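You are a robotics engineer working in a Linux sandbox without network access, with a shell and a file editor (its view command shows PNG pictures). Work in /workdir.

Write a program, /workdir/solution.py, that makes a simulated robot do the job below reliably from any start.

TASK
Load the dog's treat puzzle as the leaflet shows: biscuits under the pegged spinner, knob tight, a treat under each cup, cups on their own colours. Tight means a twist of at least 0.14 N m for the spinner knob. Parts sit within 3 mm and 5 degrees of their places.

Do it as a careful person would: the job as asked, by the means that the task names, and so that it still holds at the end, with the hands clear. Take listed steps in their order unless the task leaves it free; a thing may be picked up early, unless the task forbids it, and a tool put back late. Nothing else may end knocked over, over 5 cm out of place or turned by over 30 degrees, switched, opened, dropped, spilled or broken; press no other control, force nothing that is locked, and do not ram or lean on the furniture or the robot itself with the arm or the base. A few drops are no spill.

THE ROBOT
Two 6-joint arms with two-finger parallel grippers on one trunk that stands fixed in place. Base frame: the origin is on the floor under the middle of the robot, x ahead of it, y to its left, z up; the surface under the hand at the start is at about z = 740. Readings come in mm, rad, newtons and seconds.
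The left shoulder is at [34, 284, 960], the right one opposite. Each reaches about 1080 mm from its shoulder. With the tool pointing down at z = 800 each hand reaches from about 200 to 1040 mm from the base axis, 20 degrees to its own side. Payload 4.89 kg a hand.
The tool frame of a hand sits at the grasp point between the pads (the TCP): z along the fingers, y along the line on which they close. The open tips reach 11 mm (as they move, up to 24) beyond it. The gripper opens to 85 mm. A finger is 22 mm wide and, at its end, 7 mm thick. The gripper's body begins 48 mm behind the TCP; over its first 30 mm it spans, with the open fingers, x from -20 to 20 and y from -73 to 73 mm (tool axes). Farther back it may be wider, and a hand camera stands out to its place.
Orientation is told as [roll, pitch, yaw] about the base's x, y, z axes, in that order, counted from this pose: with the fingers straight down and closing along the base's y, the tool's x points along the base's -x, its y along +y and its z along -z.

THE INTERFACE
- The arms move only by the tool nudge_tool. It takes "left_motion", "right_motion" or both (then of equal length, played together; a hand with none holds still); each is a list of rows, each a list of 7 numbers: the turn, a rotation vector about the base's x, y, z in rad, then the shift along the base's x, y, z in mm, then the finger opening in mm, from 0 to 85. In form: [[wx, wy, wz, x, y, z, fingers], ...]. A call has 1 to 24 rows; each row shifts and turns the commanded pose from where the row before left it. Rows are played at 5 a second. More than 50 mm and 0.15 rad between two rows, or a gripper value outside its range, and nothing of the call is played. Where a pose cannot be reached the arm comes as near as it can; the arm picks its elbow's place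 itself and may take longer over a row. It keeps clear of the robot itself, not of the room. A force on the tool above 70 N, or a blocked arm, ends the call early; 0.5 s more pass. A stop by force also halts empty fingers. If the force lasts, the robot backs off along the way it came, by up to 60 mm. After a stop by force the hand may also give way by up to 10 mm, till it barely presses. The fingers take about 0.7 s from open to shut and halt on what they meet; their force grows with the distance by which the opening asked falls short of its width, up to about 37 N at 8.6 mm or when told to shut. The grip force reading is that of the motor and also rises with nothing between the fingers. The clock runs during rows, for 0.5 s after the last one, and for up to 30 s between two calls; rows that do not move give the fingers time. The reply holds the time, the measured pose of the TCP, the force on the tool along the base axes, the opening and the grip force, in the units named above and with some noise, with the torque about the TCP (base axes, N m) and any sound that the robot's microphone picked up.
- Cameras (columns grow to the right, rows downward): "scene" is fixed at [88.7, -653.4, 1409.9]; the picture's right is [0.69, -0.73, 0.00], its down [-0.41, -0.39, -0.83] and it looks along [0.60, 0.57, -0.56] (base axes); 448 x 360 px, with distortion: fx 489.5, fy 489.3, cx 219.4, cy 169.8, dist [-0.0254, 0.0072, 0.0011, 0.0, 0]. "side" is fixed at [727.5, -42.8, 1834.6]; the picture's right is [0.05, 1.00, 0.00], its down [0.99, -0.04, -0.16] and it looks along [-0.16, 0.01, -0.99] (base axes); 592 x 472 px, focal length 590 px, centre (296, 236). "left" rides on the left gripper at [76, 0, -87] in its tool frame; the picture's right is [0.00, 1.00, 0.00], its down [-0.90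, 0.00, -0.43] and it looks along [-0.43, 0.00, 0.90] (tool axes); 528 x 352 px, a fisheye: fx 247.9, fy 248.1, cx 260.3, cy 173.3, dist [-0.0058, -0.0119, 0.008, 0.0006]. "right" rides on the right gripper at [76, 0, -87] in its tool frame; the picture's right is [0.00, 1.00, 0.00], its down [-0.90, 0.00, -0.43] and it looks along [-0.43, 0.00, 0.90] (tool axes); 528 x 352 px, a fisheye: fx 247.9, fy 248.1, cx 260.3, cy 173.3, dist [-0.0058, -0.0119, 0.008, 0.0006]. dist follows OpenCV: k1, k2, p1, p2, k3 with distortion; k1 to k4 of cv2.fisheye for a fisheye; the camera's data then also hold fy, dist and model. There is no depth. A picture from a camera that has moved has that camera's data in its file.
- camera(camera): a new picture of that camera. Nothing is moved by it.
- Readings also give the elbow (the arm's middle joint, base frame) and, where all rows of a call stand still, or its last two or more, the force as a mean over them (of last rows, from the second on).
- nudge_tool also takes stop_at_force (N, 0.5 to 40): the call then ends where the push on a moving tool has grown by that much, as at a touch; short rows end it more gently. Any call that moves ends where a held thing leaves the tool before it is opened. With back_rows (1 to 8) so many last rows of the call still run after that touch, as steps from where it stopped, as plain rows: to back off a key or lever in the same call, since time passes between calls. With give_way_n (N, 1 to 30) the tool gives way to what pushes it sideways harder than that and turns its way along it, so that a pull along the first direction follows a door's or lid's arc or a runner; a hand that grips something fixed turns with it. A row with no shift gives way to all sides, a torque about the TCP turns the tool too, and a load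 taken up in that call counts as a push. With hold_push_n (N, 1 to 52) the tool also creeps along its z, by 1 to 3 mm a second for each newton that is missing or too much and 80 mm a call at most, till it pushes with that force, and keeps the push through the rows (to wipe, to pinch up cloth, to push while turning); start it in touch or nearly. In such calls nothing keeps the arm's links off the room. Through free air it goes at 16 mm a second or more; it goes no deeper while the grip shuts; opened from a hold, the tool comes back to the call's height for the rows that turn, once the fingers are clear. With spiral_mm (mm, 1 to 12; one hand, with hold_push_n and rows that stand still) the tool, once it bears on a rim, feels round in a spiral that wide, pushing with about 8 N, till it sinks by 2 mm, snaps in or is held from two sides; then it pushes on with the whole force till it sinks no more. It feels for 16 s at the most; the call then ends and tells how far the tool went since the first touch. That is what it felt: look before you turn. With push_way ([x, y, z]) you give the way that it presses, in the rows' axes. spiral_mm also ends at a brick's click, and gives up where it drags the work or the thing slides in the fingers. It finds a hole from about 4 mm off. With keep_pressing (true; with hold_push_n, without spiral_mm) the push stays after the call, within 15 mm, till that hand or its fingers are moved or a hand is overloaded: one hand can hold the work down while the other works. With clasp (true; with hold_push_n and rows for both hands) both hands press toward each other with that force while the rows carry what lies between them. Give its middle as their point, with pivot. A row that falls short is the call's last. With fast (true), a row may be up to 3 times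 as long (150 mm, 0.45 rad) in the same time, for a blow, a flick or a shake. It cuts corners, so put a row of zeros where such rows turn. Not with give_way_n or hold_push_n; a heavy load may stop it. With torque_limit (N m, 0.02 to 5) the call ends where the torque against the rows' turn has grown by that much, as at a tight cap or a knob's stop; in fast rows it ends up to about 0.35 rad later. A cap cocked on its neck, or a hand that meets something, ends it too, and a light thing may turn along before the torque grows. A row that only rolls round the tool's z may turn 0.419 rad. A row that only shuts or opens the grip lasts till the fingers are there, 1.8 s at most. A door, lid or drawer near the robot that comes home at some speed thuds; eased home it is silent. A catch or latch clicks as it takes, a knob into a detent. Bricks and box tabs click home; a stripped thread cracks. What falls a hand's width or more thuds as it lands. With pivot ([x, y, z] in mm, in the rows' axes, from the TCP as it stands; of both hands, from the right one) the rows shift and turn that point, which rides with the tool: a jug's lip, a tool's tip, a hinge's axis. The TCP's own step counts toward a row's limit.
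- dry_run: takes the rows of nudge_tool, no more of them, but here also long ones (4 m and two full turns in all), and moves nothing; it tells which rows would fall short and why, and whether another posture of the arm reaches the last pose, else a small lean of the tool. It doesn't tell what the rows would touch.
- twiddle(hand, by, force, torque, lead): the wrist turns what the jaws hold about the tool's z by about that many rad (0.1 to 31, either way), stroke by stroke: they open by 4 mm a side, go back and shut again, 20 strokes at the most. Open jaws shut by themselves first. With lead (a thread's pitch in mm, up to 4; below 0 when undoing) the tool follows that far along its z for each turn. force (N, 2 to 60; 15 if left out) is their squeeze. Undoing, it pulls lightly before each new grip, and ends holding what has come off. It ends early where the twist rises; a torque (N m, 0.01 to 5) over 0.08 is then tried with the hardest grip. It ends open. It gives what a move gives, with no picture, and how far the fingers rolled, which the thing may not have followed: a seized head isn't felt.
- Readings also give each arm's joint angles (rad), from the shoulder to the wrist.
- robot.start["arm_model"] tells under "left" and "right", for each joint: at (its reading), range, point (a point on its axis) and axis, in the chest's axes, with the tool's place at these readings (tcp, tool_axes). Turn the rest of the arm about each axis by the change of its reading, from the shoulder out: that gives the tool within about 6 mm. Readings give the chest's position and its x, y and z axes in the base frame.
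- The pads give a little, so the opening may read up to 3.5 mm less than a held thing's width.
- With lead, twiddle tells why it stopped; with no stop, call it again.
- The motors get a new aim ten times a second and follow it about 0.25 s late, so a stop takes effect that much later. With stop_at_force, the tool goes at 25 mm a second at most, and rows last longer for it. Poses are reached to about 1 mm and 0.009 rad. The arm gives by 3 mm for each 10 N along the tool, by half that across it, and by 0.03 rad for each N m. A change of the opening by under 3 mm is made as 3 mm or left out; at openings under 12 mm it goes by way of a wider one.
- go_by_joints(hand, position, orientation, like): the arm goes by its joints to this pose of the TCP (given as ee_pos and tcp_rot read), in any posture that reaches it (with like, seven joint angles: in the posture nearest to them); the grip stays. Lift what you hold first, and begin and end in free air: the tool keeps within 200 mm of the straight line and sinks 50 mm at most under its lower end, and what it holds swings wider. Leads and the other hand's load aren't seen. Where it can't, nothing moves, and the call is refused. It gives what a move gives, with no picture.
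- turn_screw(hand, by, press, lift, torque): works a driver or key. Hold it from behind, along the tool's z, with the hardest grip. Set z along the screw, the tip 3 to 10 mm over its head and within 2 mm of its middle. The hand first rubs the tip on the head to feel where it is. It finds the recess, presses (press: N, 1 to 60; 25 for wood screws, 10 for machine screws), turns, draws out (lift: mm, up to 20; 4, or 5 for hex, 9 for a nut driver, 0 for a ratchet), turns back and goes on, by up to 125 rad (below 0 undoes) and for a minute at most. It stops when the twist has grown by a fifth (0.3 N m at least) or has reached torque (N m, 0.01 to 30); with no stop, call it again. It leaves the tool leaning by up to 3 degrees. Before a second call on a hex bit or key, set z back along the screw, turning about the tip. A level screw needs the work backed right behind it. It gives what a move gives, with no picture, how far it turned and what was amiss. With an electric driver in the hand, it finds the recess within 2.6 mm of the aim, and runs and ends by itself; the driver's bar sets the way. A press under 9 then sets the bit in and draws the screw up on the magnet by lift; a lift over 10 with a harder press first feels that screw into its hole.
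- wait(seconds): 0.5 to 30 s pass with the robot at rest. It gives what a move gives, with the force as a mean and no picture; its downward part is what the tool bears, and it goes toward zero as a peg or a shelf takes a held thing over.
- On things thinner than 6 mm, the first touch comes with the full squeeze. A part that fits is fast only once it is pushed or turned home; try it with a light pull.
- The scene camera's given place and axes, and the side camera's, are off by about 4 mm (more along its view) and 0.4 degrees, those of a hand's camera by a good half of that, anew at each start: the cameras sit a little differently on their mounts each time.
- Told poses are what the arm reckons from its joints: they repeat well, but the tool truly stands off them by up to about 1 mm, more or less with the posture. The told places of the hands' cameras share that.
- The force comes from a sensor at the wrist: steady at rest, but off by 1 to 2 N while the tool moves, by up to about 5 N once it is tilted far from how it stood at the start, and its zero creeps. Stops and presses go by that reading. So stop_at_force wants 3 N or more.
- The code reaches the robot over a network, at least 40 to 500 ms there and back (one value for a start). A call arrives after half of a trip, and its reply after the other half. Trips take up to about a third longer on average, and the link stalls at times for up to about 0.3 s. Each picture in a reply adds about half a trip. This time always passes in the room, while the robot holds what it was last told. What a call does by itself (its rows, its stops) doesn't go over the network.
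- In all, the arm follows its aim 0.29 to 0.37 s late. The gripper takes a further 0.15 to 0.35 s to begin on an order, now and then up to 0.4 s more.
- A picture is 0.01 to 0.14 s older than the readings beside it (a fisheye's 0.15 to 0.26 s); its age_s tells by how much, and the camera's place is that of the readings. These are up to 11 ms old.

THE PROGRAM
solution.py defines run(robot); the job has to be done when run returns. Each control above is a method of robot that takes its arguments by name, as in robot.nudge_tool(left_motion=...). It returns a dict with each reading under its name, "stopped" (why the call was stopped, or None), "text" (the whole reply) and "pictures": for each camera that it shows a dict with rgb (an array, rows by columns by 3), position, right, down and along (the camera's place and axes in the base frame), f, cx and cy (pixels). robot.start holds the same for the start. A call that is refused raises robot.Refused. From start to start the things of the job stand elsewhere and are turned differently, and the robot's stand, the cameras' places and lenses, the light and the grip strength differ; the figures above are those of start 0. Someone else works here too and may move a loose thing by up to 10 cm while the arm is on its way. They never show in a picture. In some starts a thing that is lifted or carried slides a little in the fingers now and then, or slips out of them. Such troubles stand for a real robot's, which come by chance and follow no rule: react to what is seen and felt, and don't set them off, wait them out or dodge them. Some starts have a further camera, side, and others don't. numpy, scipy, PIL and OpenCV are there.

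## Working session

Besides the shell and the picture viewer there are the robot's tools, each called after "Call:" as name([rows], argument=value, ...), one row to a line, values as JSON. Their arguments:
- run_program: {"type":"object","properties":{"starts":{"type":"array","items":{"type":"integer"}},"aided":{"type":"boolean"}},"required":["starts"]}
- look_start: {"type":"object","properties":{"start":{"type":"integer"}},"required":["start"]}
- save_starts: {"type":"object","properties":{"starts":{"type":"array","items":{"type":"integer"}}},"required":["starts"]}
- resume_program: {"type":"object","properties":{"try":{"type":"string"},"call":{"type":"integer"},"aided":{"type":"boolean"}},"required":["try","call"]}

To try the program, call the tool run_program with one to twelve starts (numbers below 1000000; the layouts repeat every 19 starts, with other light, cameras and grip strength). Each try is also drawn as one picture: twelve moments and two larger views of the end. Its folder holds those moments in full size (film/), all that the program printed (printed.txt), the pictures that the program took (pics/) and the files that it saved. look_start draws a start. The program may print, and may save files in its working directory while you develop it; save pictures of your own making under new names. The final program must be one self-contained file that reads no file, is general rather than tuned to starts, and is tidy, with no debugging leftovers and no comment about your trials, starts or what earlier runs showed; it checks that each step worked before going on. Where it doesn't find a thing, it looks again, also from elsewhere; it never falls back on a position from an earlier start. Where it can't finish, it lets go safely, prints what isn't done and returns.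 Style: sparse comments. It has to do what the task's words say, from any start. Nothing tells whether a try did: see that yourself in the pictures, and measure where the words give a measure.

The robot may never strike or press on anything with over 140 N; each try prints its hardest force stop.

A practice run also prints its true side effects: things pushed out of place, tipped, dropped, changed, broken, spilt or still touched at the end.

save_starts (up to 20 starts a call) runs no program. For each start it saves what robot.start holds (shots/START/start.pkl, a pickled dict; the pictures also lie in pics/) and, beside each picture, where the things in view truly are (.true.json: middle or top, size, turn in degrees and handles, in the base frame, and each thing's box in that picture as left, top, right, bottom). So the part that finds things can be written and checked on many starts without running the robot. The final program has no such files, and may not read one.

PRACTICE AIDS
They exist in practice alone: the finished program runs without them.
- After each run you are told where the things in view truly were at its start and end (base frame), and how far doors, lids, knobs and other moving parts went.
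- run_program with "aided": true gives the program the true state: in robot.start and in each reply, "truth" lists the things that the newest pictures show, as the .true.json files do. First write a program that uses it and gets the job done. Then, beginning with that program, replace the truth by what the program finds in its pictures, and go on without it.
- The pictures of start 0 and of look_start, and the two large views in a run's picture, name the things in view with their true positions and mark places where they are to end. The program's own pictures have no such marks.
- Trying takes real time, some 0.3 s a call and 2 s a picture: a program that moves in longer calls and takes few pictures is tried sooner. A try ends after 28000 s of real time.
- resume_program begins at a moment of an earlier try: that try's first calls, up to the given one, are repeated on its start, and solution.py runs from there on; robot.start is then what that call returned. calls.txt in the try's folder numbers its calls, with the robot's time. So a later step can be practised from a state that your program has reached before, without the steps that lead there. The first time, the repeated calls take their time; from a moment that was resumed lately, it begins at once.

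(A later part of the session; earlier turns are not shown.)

```bash
cd /workdir && wc -l dev/parts/* && cat dev/build.sh && cat dev/parts/a_geom.py dev/parts/b_models.py
```

```text
   94 dev/parts/a_geom.py
  103 dev/parts/b_models.py
  303 dev/parts/c_vision.py
  150 dev/parts/d_arm.py
  218 dev/parts/e_world.py
  184 dev/parts/f_plan.py
  449 dev/parts/g_job.py
 1501 total
#!/bin/bash
cd /workdir/dev
if [ "$1" = final ]; then python strip.py; else cat parts/*.py debug.py > ../solution.py; fi
python -m pyflakes ../solution.py 2>/dev/null; python -c "import ast;ast.parse(open('/workdir/solution.py').read())"; wc -l ../solution.py
"""Loads the dog's treat puzzle: biscuits, spinner, knob, peg, treats, cups.

Parts are found with the hand cameras by fitting outline models. Poses are 4x4 matrices in mm.
"""
from functools import lru_cache
from itertools import product

import cv2
import numpy as np
from scipy import ndimage
from scipy.spatial.transform import Rotation

PI = np.pi
UP = np.array([0.0, 0.0, 1.0])
HANDS = ("left", "right")


class Trouble(Exception):
    """A step did not work, but may be tried again."""


class Hopeless(Exception):
    """The job cannot go on."""


def note(*items):
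    print(*(np.round(i, 2) if isinstance(i, (float, np.floating, np.ndarray)) else i for i in items))


# ---------------------------------------------------------------- geometry

def pose(at=(0, 0, 0), turn=(0, 0, 0)):
    T = np.eye(4)
    T[:3, :3] = Rotation.from_rotvec(np.array(turn, float)).as_matrix()
    T[:3, 3] = at
    return T


def shift(x=0.0, y=0.0, z=0.0):
    return pose((x, y, z))


def spin(angle):
    return pose(turn=(0, 0, angle))


def inv(T):
    return np.linalg.inv(T)


def apply(T, points):
    return np.asarray(points) @ np.swapaxes(T[..., :3, :3], -1, -2) + T[..., None, :3, 3]


def rotvec(T):
    return Rotation.from_matrix(T[:3, :3]).as_rotvec()


def norm(v):
    return np.linalg.norm(v, axis=-1)


def unit(v):
    return v / (norm(v)[..., None] + 1e-12)


def wrap(angle, period=2 * PI):
    return (angle + period / 2) % period - period / 2


def heading(T):
    return np.arctan2(T[1, 0], T[0, 0])


def circle(r, z, x=0.0, y=0.0, n=48, ry=None):
    a = np.arange(n) * 2 * PI / n
    return np.c_[x + r * np.cos(a), y + (ry or r) * np.sin(a), np.full(n, float(z))]


def lathe(profile, x=0.0, y=0.0):
    return np.vstack([circle(r, z, x, y) for r, z in profile])


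def oblong(hx, hy, z, x=0.0, corner=0.01):
    a = np.linspace(0, PI / 2, 5)
    return np.vstack([np.c_[x + sx * (hx - corner) + corner * np.cos(a + k * PI / 2),
                            sy * (hy - corner) + corner * np.sin(a + k * PI / 2), np.full(5, float(z))]
                      for k, (sx, sy) in enumerate([(1, 1), (-1, 1), (-1, -1), (1, -1)])])


def lattice(xs, ys, zs):
    return np.array([(x, y, z) for x in xs for y in ys for z in zs], float)


# ---------------------------------------------------------------- models

class Shape:
    """Convex solids with their colours, and marks (loop, +1 if light or -1 if dark) on faces."""

    def __init__(self, solids, colours, marks=(), step=1.5, slab=False):
        self.solids, self.marks, self.step, self.slab = solids, marks, step, slab
        self.colours = [colours] * len(solids) if isinstance(colours, str) else colours
        self.points = np.vstack(solids)
        self.skin = np.vstack([self.points[::7] * [s, s, 1] for s in (1, 0.6, 0.3)])
        self.core = np.ptp(self.points, axis=0).min() / 2


def bone(colour, half, x, y, r, waist, holes=(), step=1.5, bevels=(0.01, 0.4)):
    profile = [(bevels[0], -half), (0, bevels[0] - half), (0, half - bevels[1]), (bevels[1], half)]
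    lobes = [lathe([(r - inset, z) for inset, z in profile], a * x, b * y) for a in (-1, 1) for b in (-1, 1)]
    bar = np.vstack([lattice([-x, x], [inset - waist, waist - inset], [z]) for inset, z in profile])
    marks = [(circle(radius, s * half, at), -1) for at, radius in holes for s in (-1, 1)]
    return Shape(lobes + [bar], colour, marks, step)


def cup(colour):
    return Shape([lathe([(20.9, -18), (20.5, 15.2), (18.3, 18)])], colour, step=2)


def base_shape(collars):
    slab = np.vstack([oblong(140, 88, z, corner=12) for z in (-BASE_HEIGHT, -0.4)])
    rings = [lathe([(16.6, 0), (16.6, 8.7), (15.2, 10)], *at) for at in COLLARS]
    post = [lathe([(7, 0), (7, 14), (6, 15)], POST), lathe([(3.8, 15), (3.8, 25.2), (3, 26)], POST)]
    marks = [(oblong(13.05, 26, 0, x, 1), -1) for x in WELLS] + [(circle(5.15, 0, PEG_HOLE), -1)]
    return Shape([slab] + rings + post, ["base", *collars, "knob", "knob"], marks, 2.5, slab=True)


# The frames of base and mat lie in the middle of their top faces; the base's x points to the collars.
BASE_HEIGHT = 28.0
POST, PEG_HOLE, WELLS = -40.0, -8.0, (-96.0, 16.0)
COLLARS = [(98.0, 55.0), (98.0, 0.0), (98.0, -55.0)]
MAT_HALF, MAT_THICKNESS, TABLE_HEIGHT = (380.0, 145.0), 8.0, 740.0
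HOLDER, LEAFLET_FOOT = (189.4, 95.2, 10.0), 163.0
CUPS = ("blue", "orange", "red")
BONES = ("biscuit", "spinner")
REVERSIBLE = (*BONES, "treat")
SOFT = ("biscuit", "treat")
COUNTS = {"biscuit": 2, "spinner": 1, "knob": 1, "peg": 1, "treat": 3, "blue": 1, "orange": 1, "red": 1}
SHAPES = {
    "biscuit": bone("biscuit", 8, 16.55, 4.0, 6.15, 6.3, step=1.2, bevels=(1.2, 0.6)),
    "spinner": bone("spinner", 7, 56, 15, 20.9, 18, [(0, 7.3), (-32, 5.15), (32, 5.15)], 2.5),
    "knob": Shape([lathe([(11, -11), (11, -5.5)]), lathe([(13.9, -5.5), (14.9, -4.5), (14.9, 9.9), (13.8, 11)])],
                  "knob", [(circle(4.5, -11), -1)]),
    "peg": Shape([lathe([(3.5, -24.5), (4.5, -23.3), (4.5, 2.7)]), lathe([(8, 2.7), (8, 22.5), (6, 24.5)])], "peg"),
    "treat": Shape([lathe([(8.1, -8.5), (10, -6.6), (10, 6.6), (8.1, 8.5)])], "treat", step=1.0),
    "holder": Shape([lathe([(12, -10), (12, 9), (11, 10)])], "wood", [(circle(5, 10), -1)]),
    "mat": Shape([np.vstack([oblong(*MAT_HALF, z, corner=12) for z in (-MAT_THICKNESS, 0)])], "grey", step=8),
    **{colour: cup(colour) for colour in CUPS},
}
# Least and greatest area that a part shows, in square mm.
SILHOUETTES = {"biscuit": (650, 1150), "spinner": (6000, 9500), "knob": (560, 900), "peg": (200, 640),
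               "treat": (310, 450), **{colour: (1350, 2000) for colour in CUPS}}
PAW = [(0, -4.3, 5.8, 5.0)] + [(s * x, y, 2.5, 3.2) for s in (-1, 1) for x, y in ((2.85, 6.4), (7.9, 2.0))]
PAW_GRID = lattice(*[np.linspace(-14, 14, 71)] * 2, [18]).reshape(71, 71, 3)

# Chroma (red-green, green-blue) from pale to deep, and its spread, once the mat is balanced to grey.
COLOURS = {"grey": ((0, 0), (0.001, 0), 0.06), "wood": ((0.04, 0.07), (0.085, 0.11), 0.03),
           "knob": ((0.008, 0.06), (0.032, 0.088), 0.021), "spinner": ((0.035, 0.21), (0.11, 0.32), 0.06),
           "biscuit": ((0.135, 0.12), (0.19, 0.16), 0.03), "treat": ((0.16, 0.058), (0.26, 0.09), 0.03),
           "orange": ((0.23, 0.14), (0.3, 0.21), 0.035), "red": ((0.28, 0.018), (0.46, 0.02), 0.04),
           "blue": ((-0.08, -0.15), (-0.14, -0.24), 0.06), "peg": ((0.095, -0.16), (0.13, -0.24), 0.06),
           "base": ((-0.14, 0), (-0.3, 0.005), 0.05)}
GLARE = {"orange": (0.11, 0.09), "red": (0.17, 0.01), "blue": (-0.05, -0.1), "knob": (0.006, 0.04)}

DOWN = np.diag([-1.0, 1.0, -1.0, 1.0])
LENS = np.array([76.0, 0.0, -87.0])
OPEN = 85.0


def tip_reach(opening):
    """How far the fingertips stand beyond the TCP."""
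    return np.sqrt(57.5 ** 2 - (opening / 2 - 5.5) ** 2) - 33.0


def finger_blocks(opening):
    """Fingers, links and palm as point sets in the tool frame, each spanning a convex block."""
    tip, face = tip_reach(opening), opening / 2

    def block(half, lower, upper):
        rims = [lattice(np.linspace(-half, half, 5), np.linspace(y0, y1, 3), [z]) for y0, y1, z in (lower, upper)]
        return np.linspace(*rims, int(abs(upper[2] - lower[2]) / 6) + 2).reshape(-1, 3)

    side = [block(11, (face, face + 7, tip), (face, face + 15, tip - 36)),
            block(13.5, (face + 1, face + 16, tip - 37), (face + 3, face + 32, tip - 54)),
            block(19.5, (face + 1, face + 32, tip - 46), (6, 62, -85))]
    return side + [b * [1, -1, 1] for b in side] + [block(22, (-36, 36, -70), (-36, 36, -80))]


@lru_cache(None)
def hand_points(least, most):
    """The whole hand with its camera and wrist, swept between two openings."""
    blocks = finger_blocks(least)[0:4:3] + finger_blocks(most)
    camera = lattice(np.linspace(30, 102, 7), np.linspace(-22, 22, 5), [-76, -100, -130])
    wrist = [circle(46, z, n=16) for z in (-95, -130, -170)] + [circle(65, z, n=16) for z in (-210, -290)]
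    return np.vstack([*blocks, camera, *wrist]).astype(np.float32)
```

```bash
cd /workdir && cat dev/parts/c_vision.py dev/parts/d_arm.py
```

```text
# ---------------------------------------------------------------- vision

def chroma(rgb):
    return -np.diff(rgb) / (rgb.sum(-1, keepdims=True) + 10)


def likeness(rgb, colour):
    """0 to 1: how well pixels match a colour, in shade or in glare."""
    pale, deep, spread = map(np.float32, COLOURS[colour])
    if colour in GLARE:
        pale = pale + (np.float32(GLARE[colour]) - pale) * np.clip((rgb.max(-1, keepdims=True) - 215) / 30, 0, 1)
    offset, way = chroma(rgb) - pale, deep - pale
    along = np.clip((offset * way).sum(-1) / (way * way).sum(-1), 0, 1)
    return 0.5 ** (norm(offset - along[..., None] * way) / (spread + 1 / (rgb.sum(-1) + 30))) ** 4


class Camera:
    """What is learnt about a hand camera: its mount's error, its offset from the arm's readings, its colours."""

    def __init__(self):
        self.mount, self.gain = np.zeros(6), np.ones(3, np.float32)
        self.offset, self.pictures = np.zeros(3), 0


class View:
    """One fisheye picture, with the pixels that the hand's own fingers hide."""

    def __init__(self, picture, camera, tool, opening):
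        self.camera = camera
        camera.pictures += 1
        camera.offset += (picture["position"] - apply(tool, [LENS])[0] - camera.offset) / camera.pictures
        self.rgb = np.array(picture["rgb"], np.float32)
        self.rgb += np.maximum(self.rgb - 190, 0) ** 2 / 130  # undoes the squeezing of highlights
        axes = np.array([picture[k] for k in ("right", "down", "along")]).T
        self.told = pose(picture["position"], Rotation.from_matrix(axes).as_rotvec())
        self.focal = np.array([picture["f"], picture["fy"]])
        self.centre = np.array([picture["cx"], picture["cy"]]) + 0.3
        self.lens = [*picture["dist"][::-1], 1]
        rows, columns = np.indices(self.rgb.shape[:2])
        self.blind = (np.hypot(columns - self.centre[0], rows - self.centre[1]) > 255).astype(np.uint8)
        self.blind[:2] = self.blind[-55:] = 1
        self.blind |= self.stencil([apply(tool, block) for block in finger_blocks(opening)], 1 if camera.mount.any() else 9)

    @property
    def T(self):
        return shift(*-self.camera.offset) @ self.told @ pose(self.camera.mount[:3], self.camera.mount[3:])

    @property
    def eye(self):
        return self.T[:3, 3]

    def pixels(self, Q):
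        r = np.hypot(Q[..., 0], Q[..., 1]) + 1e-9
        t = np.arctan2(r, Q[..., 2])
        return self.centre + self.focal * Q[..., :2] * (t * np.polyval(self.lens, t * t) / r)[..., None]

    def project(self, points):
        return self.pixels(apply(inv(self.T), points))

    def ray(self, pixel):
        m = (pixel - self.centre) / self.focal
        t = norm(m)
        for _ in range(4):
            t = norm(m) / np.polyval(self.lens, t * t)
        return self.T[:3, :3] @ np.r_[unit(m) * np.sin(t), np.cos(t)]

    def sample(self, grid):
        grid = grid.astype(np.float32)
        return np.maximum(cv2.remap(self.rgb, grid[..., 0], grid[..., 1], cv2.INTER_CUBIC), 0) * self.camera.gain

    def stencil(self, solids, grow):
        mask = np.zeros(self.rgb.shape[:2], np.uint8)
        for solid in solids:
            cv2.fillConvexPoly(mask, cv2.convexHull(self.project(solid).round().astype(np.int32)), 1)
        return cv2.dilate(mask, np.ones((2 * grow + 1,) * 2, np.uint8))

    def shows(self, pixels, blind=None):
        blind = self.blind if blind is None else blind
        at = np.clip(pixels.round().astype(int), 0, np.array(blind.shape[::-1]) - 1)
        return blind[at[..., 1], at[..., 0]] == 0

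    def blobs(self, colour, scale):
        """Patches of a colour as (ray, solid angle, cut off); scale is the least width in px."""
        rgb = cv2.blur(self.rgb, (2, 2)) * self.camera.gain
        mask = ((likeness(rgb, colour) > 0.5) & (self.blind == 0)).astype(np.uint8)
        kernel = cv2.getStructuringElement(cv2.MORPH_ELLIPSE, (scale, scale))
        if colour in CUPS or colour in ("spinner", "knob"):
            mask = ndimage.binary_fill_holes(cv2.morphologyEx(mask, cv2.MORPH_CLOSE, kernel)).astype(np.uint8)
        count, labels, stats, middles = cv2.connectedComponentsWithStats(cv2.morphologyEx(mask, cv2.MORPH_OPEN, kernel))
        cut = set(labels[cv2.dilate(self.blind, np.ones((5, 5), np.uint8)) > 0])
        return [(self.ray(middles[k] - 0.5), stats[k, 4] / self.focal.prod(), k in cut)
                for k in range(1, count) if stats[k, 4] > 25]


def walk(loop, step):
    """Evenly spaced points along a closed loop, with their directions."""
    edges = np.roll(loop, -1, 0) - loop
    run = np.r_[0, np.cumsum(norm(edges))]
    n = max(int(run[-1] / step), 16)
    s = (np.arange(n) + 0.5) * run[-1] / n
    k = np.searchsorted(run, s) - 1
    return loop[k] + unit(edges[k]) * (s - run[k])[:, None], unit(edges[k])


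def outline(shape, eye):
    """The shape's visible contour points and directions, with the index of their solid or mark."""
    ahead = unit(unit(shape.points - eye).mean(0))
    right = unit(np.cross(ahead, np.eye(3)[np.argmin(abs(ahead))]))
    plane = np.array([right, np.cross(ahead, right)]).T

    def flat(P):
        return (P - eye) @ plane / np.maximum((P - eye) @ ahead, 1)[:, None]

    loops = [s[cv2.convexHull(np.float32(1000 * flat(s)), returnPoints=False)[:, 0]] for s in shape.solids]
    hulls = [flat(loop) for loop in loops]
    solids = len(loops)
    loops += [loop[::-1] if eye[2] > loop[0, 2] else loop for loop, _ in shape.marks]
    points, ways = zip(*[walk(loop, shape.step) for loop in loops])
    part = np.concatenate([np.full(len(p), i) for i, p in enumerate(points)])
    points, ways = np.vstack(points), np.vstack(ways)
    marked = part >= solids
    keep = ~marked | ((eye[2] - points[:, 2]) * np.sign(points[:, 2] + 0.01) > 0.35 * norm(eye - points))
    keep &= ~(shape.slab & (points[:, 2] < -1))  # a slab's side faces take on the colour of the light
    seen = flat(points)
    for i in range(shape.slab, solids):
        edge = unit(np.roll(hulls[i], -1, 0) - hulls[i])
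        inward = np.c_[-edge[:, 1], edge[:, 0]]
        covered = (seen @ inward.T - (hulls[i] * inward).sum(1)).min(1) > -0.005
        keep &= ~(covered & (part != i) & (~marked | shape.slab))
    return points[keep], ways[keep], part[keep]


def find_edges(view, shape, T, reach, blind, ground):
    """Looks across the projected outline for the true edge; gives points, normals, pixels, quality."""
    C = inv(view.T) @ T
    points, ways, part = outline(shape, inv(C)[:3, 3])
    at = view.pixels(apply(C, points))
    way = unit(view.pixels(apply(C, points + 0.1 * ways)) - at)
    normal = np.c_[way[:, 1], -way[:, 0]]
    shown = view.shows(at, blind) & view.shows(at + 2 * normal, blind) & view.shows(at - 2 * normal, blind)
    if ground:
        shown &= ground.depth(apply(T, points)[:, None], (0,))[0] < 4
    points, part, at, normal = points[shown], part[shown], at[shown], normal[shown]
    if not len(at):
        return points, normal, at, np.zeros(0)
    t = np.arange(-reach - 3, reach + 3.1, 0.5)
    rgb = view.sample(at[:, None] + t[:, None] * normal[:, None])

    def fall(signal):
        total = np.cumsum(signal, 1)
        return ((total[:, 5:-5] - total[:, :-10]) - (total[:, 10:] - total[:, 5:-5])) / 5

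    step = np.zeros((len(at), len(t) - 10))
    for i in np.unique(part):
        own = rgb[part == i]
        if i < len(shape.solids):
            step[part == i] = fall(likeness(own, shape.colours[i]))
        else:
            around = likeness(own, shape.colours[0])[:, 10:]
            step[part == i] = np.clip(2.5 * shape.marks[i - len(shape.solids)][1] * fall(np.log(own.sum(-1) + 20)), 0, 1) * around
    t = t[5:-5] + 0.25
    slope = norm(rgb[:, 7:-3] - rgb[:, 4:-6]) + 1e-6
    n = np.arange(len(at))
    k = (np.clip(step, 0, 1) ** 2 * np.sqrt(slope) * np.exp(-0.3 * (t / reach) ** 2))[:, 1:-1].argmax(1) + 1
    quality = np.clip(step[n, k], 0, 1)
    for _ in range(2):
        k = np.clip(k + (slope[n, k + 1] > slope[n, k]) - (slope[n, k - 1] > slope[n, k]), 1, len(t) - 2)
    a, b, c = slope[n, k - 1], slope[n, k], slope[n, k + 1]
    offset = t[k] + np.clip(0.25 * (a - c) / np.minimum(a - 2 * b + c, -1e-6), -0.5, 0.5)
    return points, normal, at + offset[:, None] * normal, np.clip(2.5 * quality - 0.4, 0, 1)


FREE = (30, 30, 10, 0.4, 0.4, 0.6)
FLAT = (30, 30, 0.02, 2e-4, 2e-4, 0.6)
UPRIGHT = (30, 30, 20, 2e-4, 2e-4, 0.6)
COARSE, FINE = (12, 8, 5, 3, 2, 1.5), (5, 3, 2, 1.5)
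MOUNT_SLACK = np.array([3, 3, 3, 0.005, 0.005, 0.005])


def fit(shape, T, views, slack=FREE, reaches=FINE, axes=np.eye(3), covers=(), ground=None, calibrate=False):
    """Moves a shape onto its outlines in the views; returns the pose and the share of outline matched.

    slack limits the shift and turn along the given axes; covers and ground hide parts of the shape.
    With calibrate, the mount of the views' camera is corrected too.
    """
    blinds = [view.blind | view.stencil(covers, 2) if len(covers) else view.blind for view in views]
    start, move, mount = T, np.zeros(6), views[0].camera.mount
    stiff = 1 / np.r_[slack, MOUNT_SLACK if calibrate else []] ** 2
    score = 0.0
    for reach in reaches:
        found = [find_edges(view, shape, T, reach, blind, ground) for view, blind in zip(views, blinds)]
        quality = np.concatenate([edges[3] for edges in found])
        if quality.sum() < 8:
            return T, 0.0
        for _ in range(3):
            J, miss = [], []
            for view, (points, normal, target, _) in zip(views, found):
                C, P = view.T, apply(T, points)
                Q = apply(inv(C), P)
                here = view.pixels(Q)
                g = ((view.pixels(Q + 0.01 * np.eye(3)[:, None]) - here) * normal).sum(-1).T / 0.01
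                world = g @ C[:3, :3].T
                J.append(np.c_[world @ axes, np.cross(P - T[:3, 3], world) @ axes, -g, -np.cross(Q, g)])
                miss.append(((here - target) * normal).sum(1))
            J, miss = np.vstack(J)[:, :len(stiff)], np.concatenate(miss)
            weight = quality / (1 + (miss / (0.35 * reach)) ** 2) / max(0.5 * reach, 1) ** 2
            state = np.r_[move, mount][:len(stiff)]
            change = -np.linalg.solve(J.T * weight @ J + np.diag(stiff), J.T @ (weight * miss) + stiff * state)
            move += change[:6]
            if calibrate:
                mount += change[6:]
            T = pose(start[:3, 3] + axes @ move[:3], axes @ move[3:]) @ shift(*-start[:3, 3]) @ start
        score = float(np.mean(quality * np.exp(-0.5 * (miss / 0.9) ** 2)))
    return T, score


@lru_cache(None)
def paw_print(degrees):
    x, y, _ = apply(spin(-np.radians(degrees)), PAW_GRID[5:-5, 5:-5]).T
    inside = np.max([(1 - np.hypot((x - a) / ra, (y - b) / rb)) * ra for a, b, ra, rb in PAW], 0)
    return np.float32(np.clip(inside.T + 0.5, 0, 1))


def read_paw(T, views):
    """Turns a cup's pose so that the toes of its paw print point along y; also tells how clear it is."""
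    tops = []
    for view in views:
        grid = view.project(apply(T, PAW_GRID))
        if unit(view.eye - T[:3, 3]) @ T[:3, 2] > 0.35 and view.shows(grid[10:-10, 10:-10]).all():
            tops.append(view.sample(grid).min(-1))
    if not tops:
        return T, 0.0

    def match(degrees):
        scores = [cv2.matchTemplate(top, paw_print(degrees % 360), cv2.TM_CCOEFF_NORMED).max() for top in tops]
        return np.mean(sorted(scores)[-2:])

    rough = max(range(0, 360, 8), key=match)
    degrees = max(range(rough - 6, rough + 7), key=match)
    return T @ spin(np.radians(degrees)), match(degrees)


def best_rectangle(views, half, z, value, turns):
    """Pose of the level rectangle with high values inside and low ones around, from a plan view."""
    cell, origin = 4.0, np.array([300.0, -700.0])
    x, y = origin[:, None, None] + cell * np.indices((230, 350))
    total, count = np.zeros(x.shape), np.zeros(x.shape)
    for view in views:
        grid = view.project(np.stack([x, y, 0 * x + z], -1))
        weight = view.shows(grid) / np.hypot(np.hypot(x - view.eye[0], y - view.eye[1]), 300) ** 4 * 1e10
        total += weight * value(view.sample(grid))
        count += weight
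    plan = np.float32(total / (count + 0.02))
    size = np.round(2 * np.array(half[::-1]) / cell).astype(int) | 1
    best = (-np.inf, None)
    for turn in turns:
        M = cv2.getRotationMatrix2D((175, 115), -np.degrees(turn), 1) + [[0, 0, 35], [0, 0, 95]]
        turned = cv2.warpAffine(plan, M, (420, 420))
        inner, outer = (cv2.boxFilter(turned, -1, tuple(map(int, s)), normalize=False) for s in (size, size + 10))
        score = inner / size.prod() - (outer - inner) / ((size + 10).prod() - size.prod())
        row, column = np.unravel_index(score.argmax(), score.shape)
        if score.max() > best[0]:
            at = origin + cell * (cv2.invertAffineTransform(M) @ [column, row, 1])[::-1]
            best = (score.max(), pose((*at, z), (0, 0, turn)))
    return best[1], best[0]


def rests(kind):
    """The ways in which a part can lie on a flat surface."""
    side, over = pose(turn=(PI / 2, 0, 0)), pose(turn=(PI, 0, 0))
    if kind == "spinner":
        return [spin(k * PI / 5) for k in range(5)]
    if kind == "biscuit":
        return [spin(k * PI / 4) @ T for T in (np.eye(4), side) for k in range(4)]
    if kind == "treat":
        return [np.eye(4)] + [spin(k * PI / 4) @ side for k in range(4)]
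    return [np.eye(4), over] + [spin(k * PI / 3) @ side for k in range(6)]


def recognise(kind, at, views, floor):
    """Best pose of a part near a point, out of all the ways it can lie; floor gives surface heights."""
    shape = SHAPES[kind]

    def judged(T, score):
        points = apply(T, shape.points)
        sunk = np.percentile(floor(points) - points[:, 2], 98)
        doubt = 0.03 * np.clip(abs(sunk) - 2, 0, 5) + 0.04 * (abs(T[2, 2]) < 0.7)
        if kind in CUPS:
            T, paw = read_paw(T, views)
            doubt += 0.15 * (paw < 0.7) + 0.1 * (paw < 0.7 and T[2, 2] > 0.7)
        elif kind in ("knob", "peg"):
            doubt += 0.06 * (T[2, 2] < -0.7)
        return T, score - doubt

    tried = []
    for rest in rests(kind):
        tried.append(judged(*fit(shape, shift(*at) @ rest, views, FREE, (10, 6, 3, 2))))
        if tried[-1][1] > 0.8 and kind != "treat":
            break
    tried.sort(key=lambda pair: -pair[1])
    return max((judged(*fit(shape, T, views)) for T, _ in tried[:3]), key=lambda pair: pair[1])


# ---------------------------------------------------------------- arms

def tool_pose(at, yaw, lean=0.0):
    """Fingers down, turned by yaw; a positive lean points them away from the camera's side."""
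    return pose(at, (0, 0, yaw)) @ pose(turn=(0, -lean, 0)) @ DOWN


def raised(T, z):
    return shift(z=z - T[2, 3]) @ T


def retreat(T):
    """The steepest way up that runs along the pads."""
    return unit(UP - T[:3, 1] * T[2, 1])


class Arm:
    def __init__(self, job, name):
        self.job, self.name = job, name
        self.side = 1 if name == "left" else -1
        start = job.robot.start
        model = start["arm_model"][name]
        points, across = np.array(model["point"]), np.array(model["axis"][1])
        self.shoulder = points[0] + start["chest position"]
        self.offset = (points[6] - points[0]) @ across
        roll = np.array(model["axis"][6])
        wrist = points[6] + roll * ((points[5] - points[6]) @ roll)
        links = np.diff(np.vstack([points[[1, 3, 4]], wrist, model["tcp"]]), axis=0)
        upper, fore, self.wrist, self.last_link = norm(links - np.outer(links @ across, across))
        self.length = upper + fore
        self.camera = Camera()
        self.opening, self.parked = OPEN, False
        self.held = self.hold = None

    def read(self, what):
        return np.array(self.job.reading[f"{self.name}_{what}"])

    @property
    def T(self):
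        return pose(self.read("ee_pos"), Rotation.from_euler("xyz", self.read("tcp_rot")).as_rotvec()) @ DOWN

    def posture(self, T):
        """Spare reach, direction of the arm's plane and the hand's yaw against that plane."""
        z = T[..., :3, 2]
        w = T[..., :3, 3] - self.last_link * z - self.shoulder
        out = np.arctan2(w[..., 1], w[..., 0]) - np.arcsin(np.clip(self.offset / norm(w[..., :2]), -1, 1))
        across = np.stack([-np.sin(out), np.cos(out), 0 * out], -1)
        spare = self.length - norm(w - self.offset * across - self.wrist * unit(np.cross(z, across)))
        yaw = np.arctan2(-T[..., 1, 0] - T[..., 0, 1], T[..., 1, 1] - T[..., 0, 0])
        return spare, out, wrap(yaw - out)

    def strain(self, T):
        """Cost of holding these tool poses; infinite where the arm cannot."""
        spare, _, yaw = self.posture(T)
        lean = np.arccos(np.clip(-T[..., 2, 2], -1, 1))
        across = np.clip(-self.side * T[..., 1, 3] - 100, 0, None)
        cost = np.clip(30 - spare, 0, None) / 12 + 0.15 * yaw ** 2 + 1.5 * lean ** 2 + across / 100
        return np.where((spare > 8) & (abs(yaw) < 2.8 - 0.5 * lean) & (lean < 1.25), cost, np.inf)

    def coordinates(self, T):
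        _, out, yaw = self.posture(T)
        return np.r_[T[:3, 3], rotvec(T @ DOWN @ spin(-out - yaw)), out + yaw]

    def between(self, start, end, step):
        """Poses on the way from start to end, with the wrist turning the way its stop allows."""
        a, b = self.coordinates(start), self.coordinates(end)
        n = int(np.ceil(max(norm(b[:3] - a[:3]) / step, (norm(b[3:6] - a[3:6]) + abs(b[6] - a[6])) / 0.135, 1)))
        return [pose(c[:3], c[3:6]) @ spin(c[6]) @ DOWN for c in np.linspace(a, b, n + 1)[1:]]

    def within_reach(self, T):
        for _ in range(4):
            spare, out, _ = self.posture(T)
            T = shift(np.cos(out) * min(spare - 5, 0), np.sin(out) * min(spare - 5, 0)) @ T
        return T

    def rows(self, targets, step):
        rows, last = [], self.T
        for target in targets:
            for T in self.between(last, target, step):
                rows.append([*rotvec(T @ inv(last)).tolist(), *(T[:3, 3] - last[:3, 3]).tolist(), self.opening])
                last = T
        return rows

    def play(self, rows, **options):
        for i in range(0, len(rows), 24):
            stopped = self.job.call("nudge_tool", **{self.name + "_motion": rows[i:i + 24]}, **options)
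            if stopped:
                return stopped
        return None

    def pause(self, n=1):
        return [[0, 0, 0, 0, 0, 0, self.opening]] * n

    def go(self, *targets, step=45.0):
        """Moves through free air and checks the arrival."""
        for _ in range(3):
            stopped = self.play(self.rows(targets, step) + self.pause())
            if stopped:
                raise Trouble(f"{self.name} arm: {stopped}")
            miss = inv(targets[-1]) @ self.T
            if norm(miss[:3, 3]) < 3 and norm(rotvec(miss)) < 0.03:
                return
            targets = targets[-1:]
        raise Trouble(f"{self.name} arm fell short")

    def trim(self, target):
        """Takes out what is left of the way to a pose that has nearly been reached."""
        miss = inv(target) @ self.T
        if norm(miss[:3, 3]) > 0.5 or norm(rotvec(miss)) > 0.008:
            self.play(self.rows([target], 2) + self.pause())

    def feel(self, target, force=4.0, step=2.5):
        """Moves slowly until something is touched; returns the way that is left."""
        self.play(self.rows([target], step), stop_at_force=force)
        return norm(target[:3, 3] - self.T[:3, 3])

    def fingers(self, opening):
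        self.opening = float(np.clip(opening, 0, OPEN))
        self.play(self.pause(3))
        return float(self.read("grip_width"))

    def grip(self, kind, width):
        """Closes on a part, on food only until it is felt; tells whether the part is there."""
        if kind not in SOFT:
            return abs(self.fingers(width - 5) - width) < 3.5 and self.read("grasp_force") > 8
        for squeeze in (0.9, 1.4, 1.9, 2.5, 3.1):
            if self.fingers(width + 2.6) > width + 4:
                break
            self.fingers(width - squeeze)
            note("squeeze", squeeze, self.read("grip_width"), self.read("grasp_force"))
            if self.read("grasp_force") > 1.25:
                return True
        return False

    def bulk(self):
        """Points of the hand and of what it holds, in the tool frame."""
        points = hand_points(self.opening, self.opening)
        return np.vstack([points, apply(self.hold, self.held.shape.skin)]) if self.held else points

    def look(self):
        picture = self.job.robot.camera(camera=self.name)["pictures"][self.name]
        return View(picture, self.camera, self.T, float(self.read("grip_width")))

    def view_pose(self, point, yaw, lean, distance, ahead=0.25, side=0.0):
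        """Tool pose from which the camera sees the point, clear of the fingers."""
        T = tool_pose((0, 0, 0), self.posture(tool_pose(point, 0))[1] + yaw, lean)
        T[:3, 3] = point - T[:3, :3] @ (LENS + distance * unit(np.array([-np.sin(ahead), side, np.cos(ahead)])))
        return T
```

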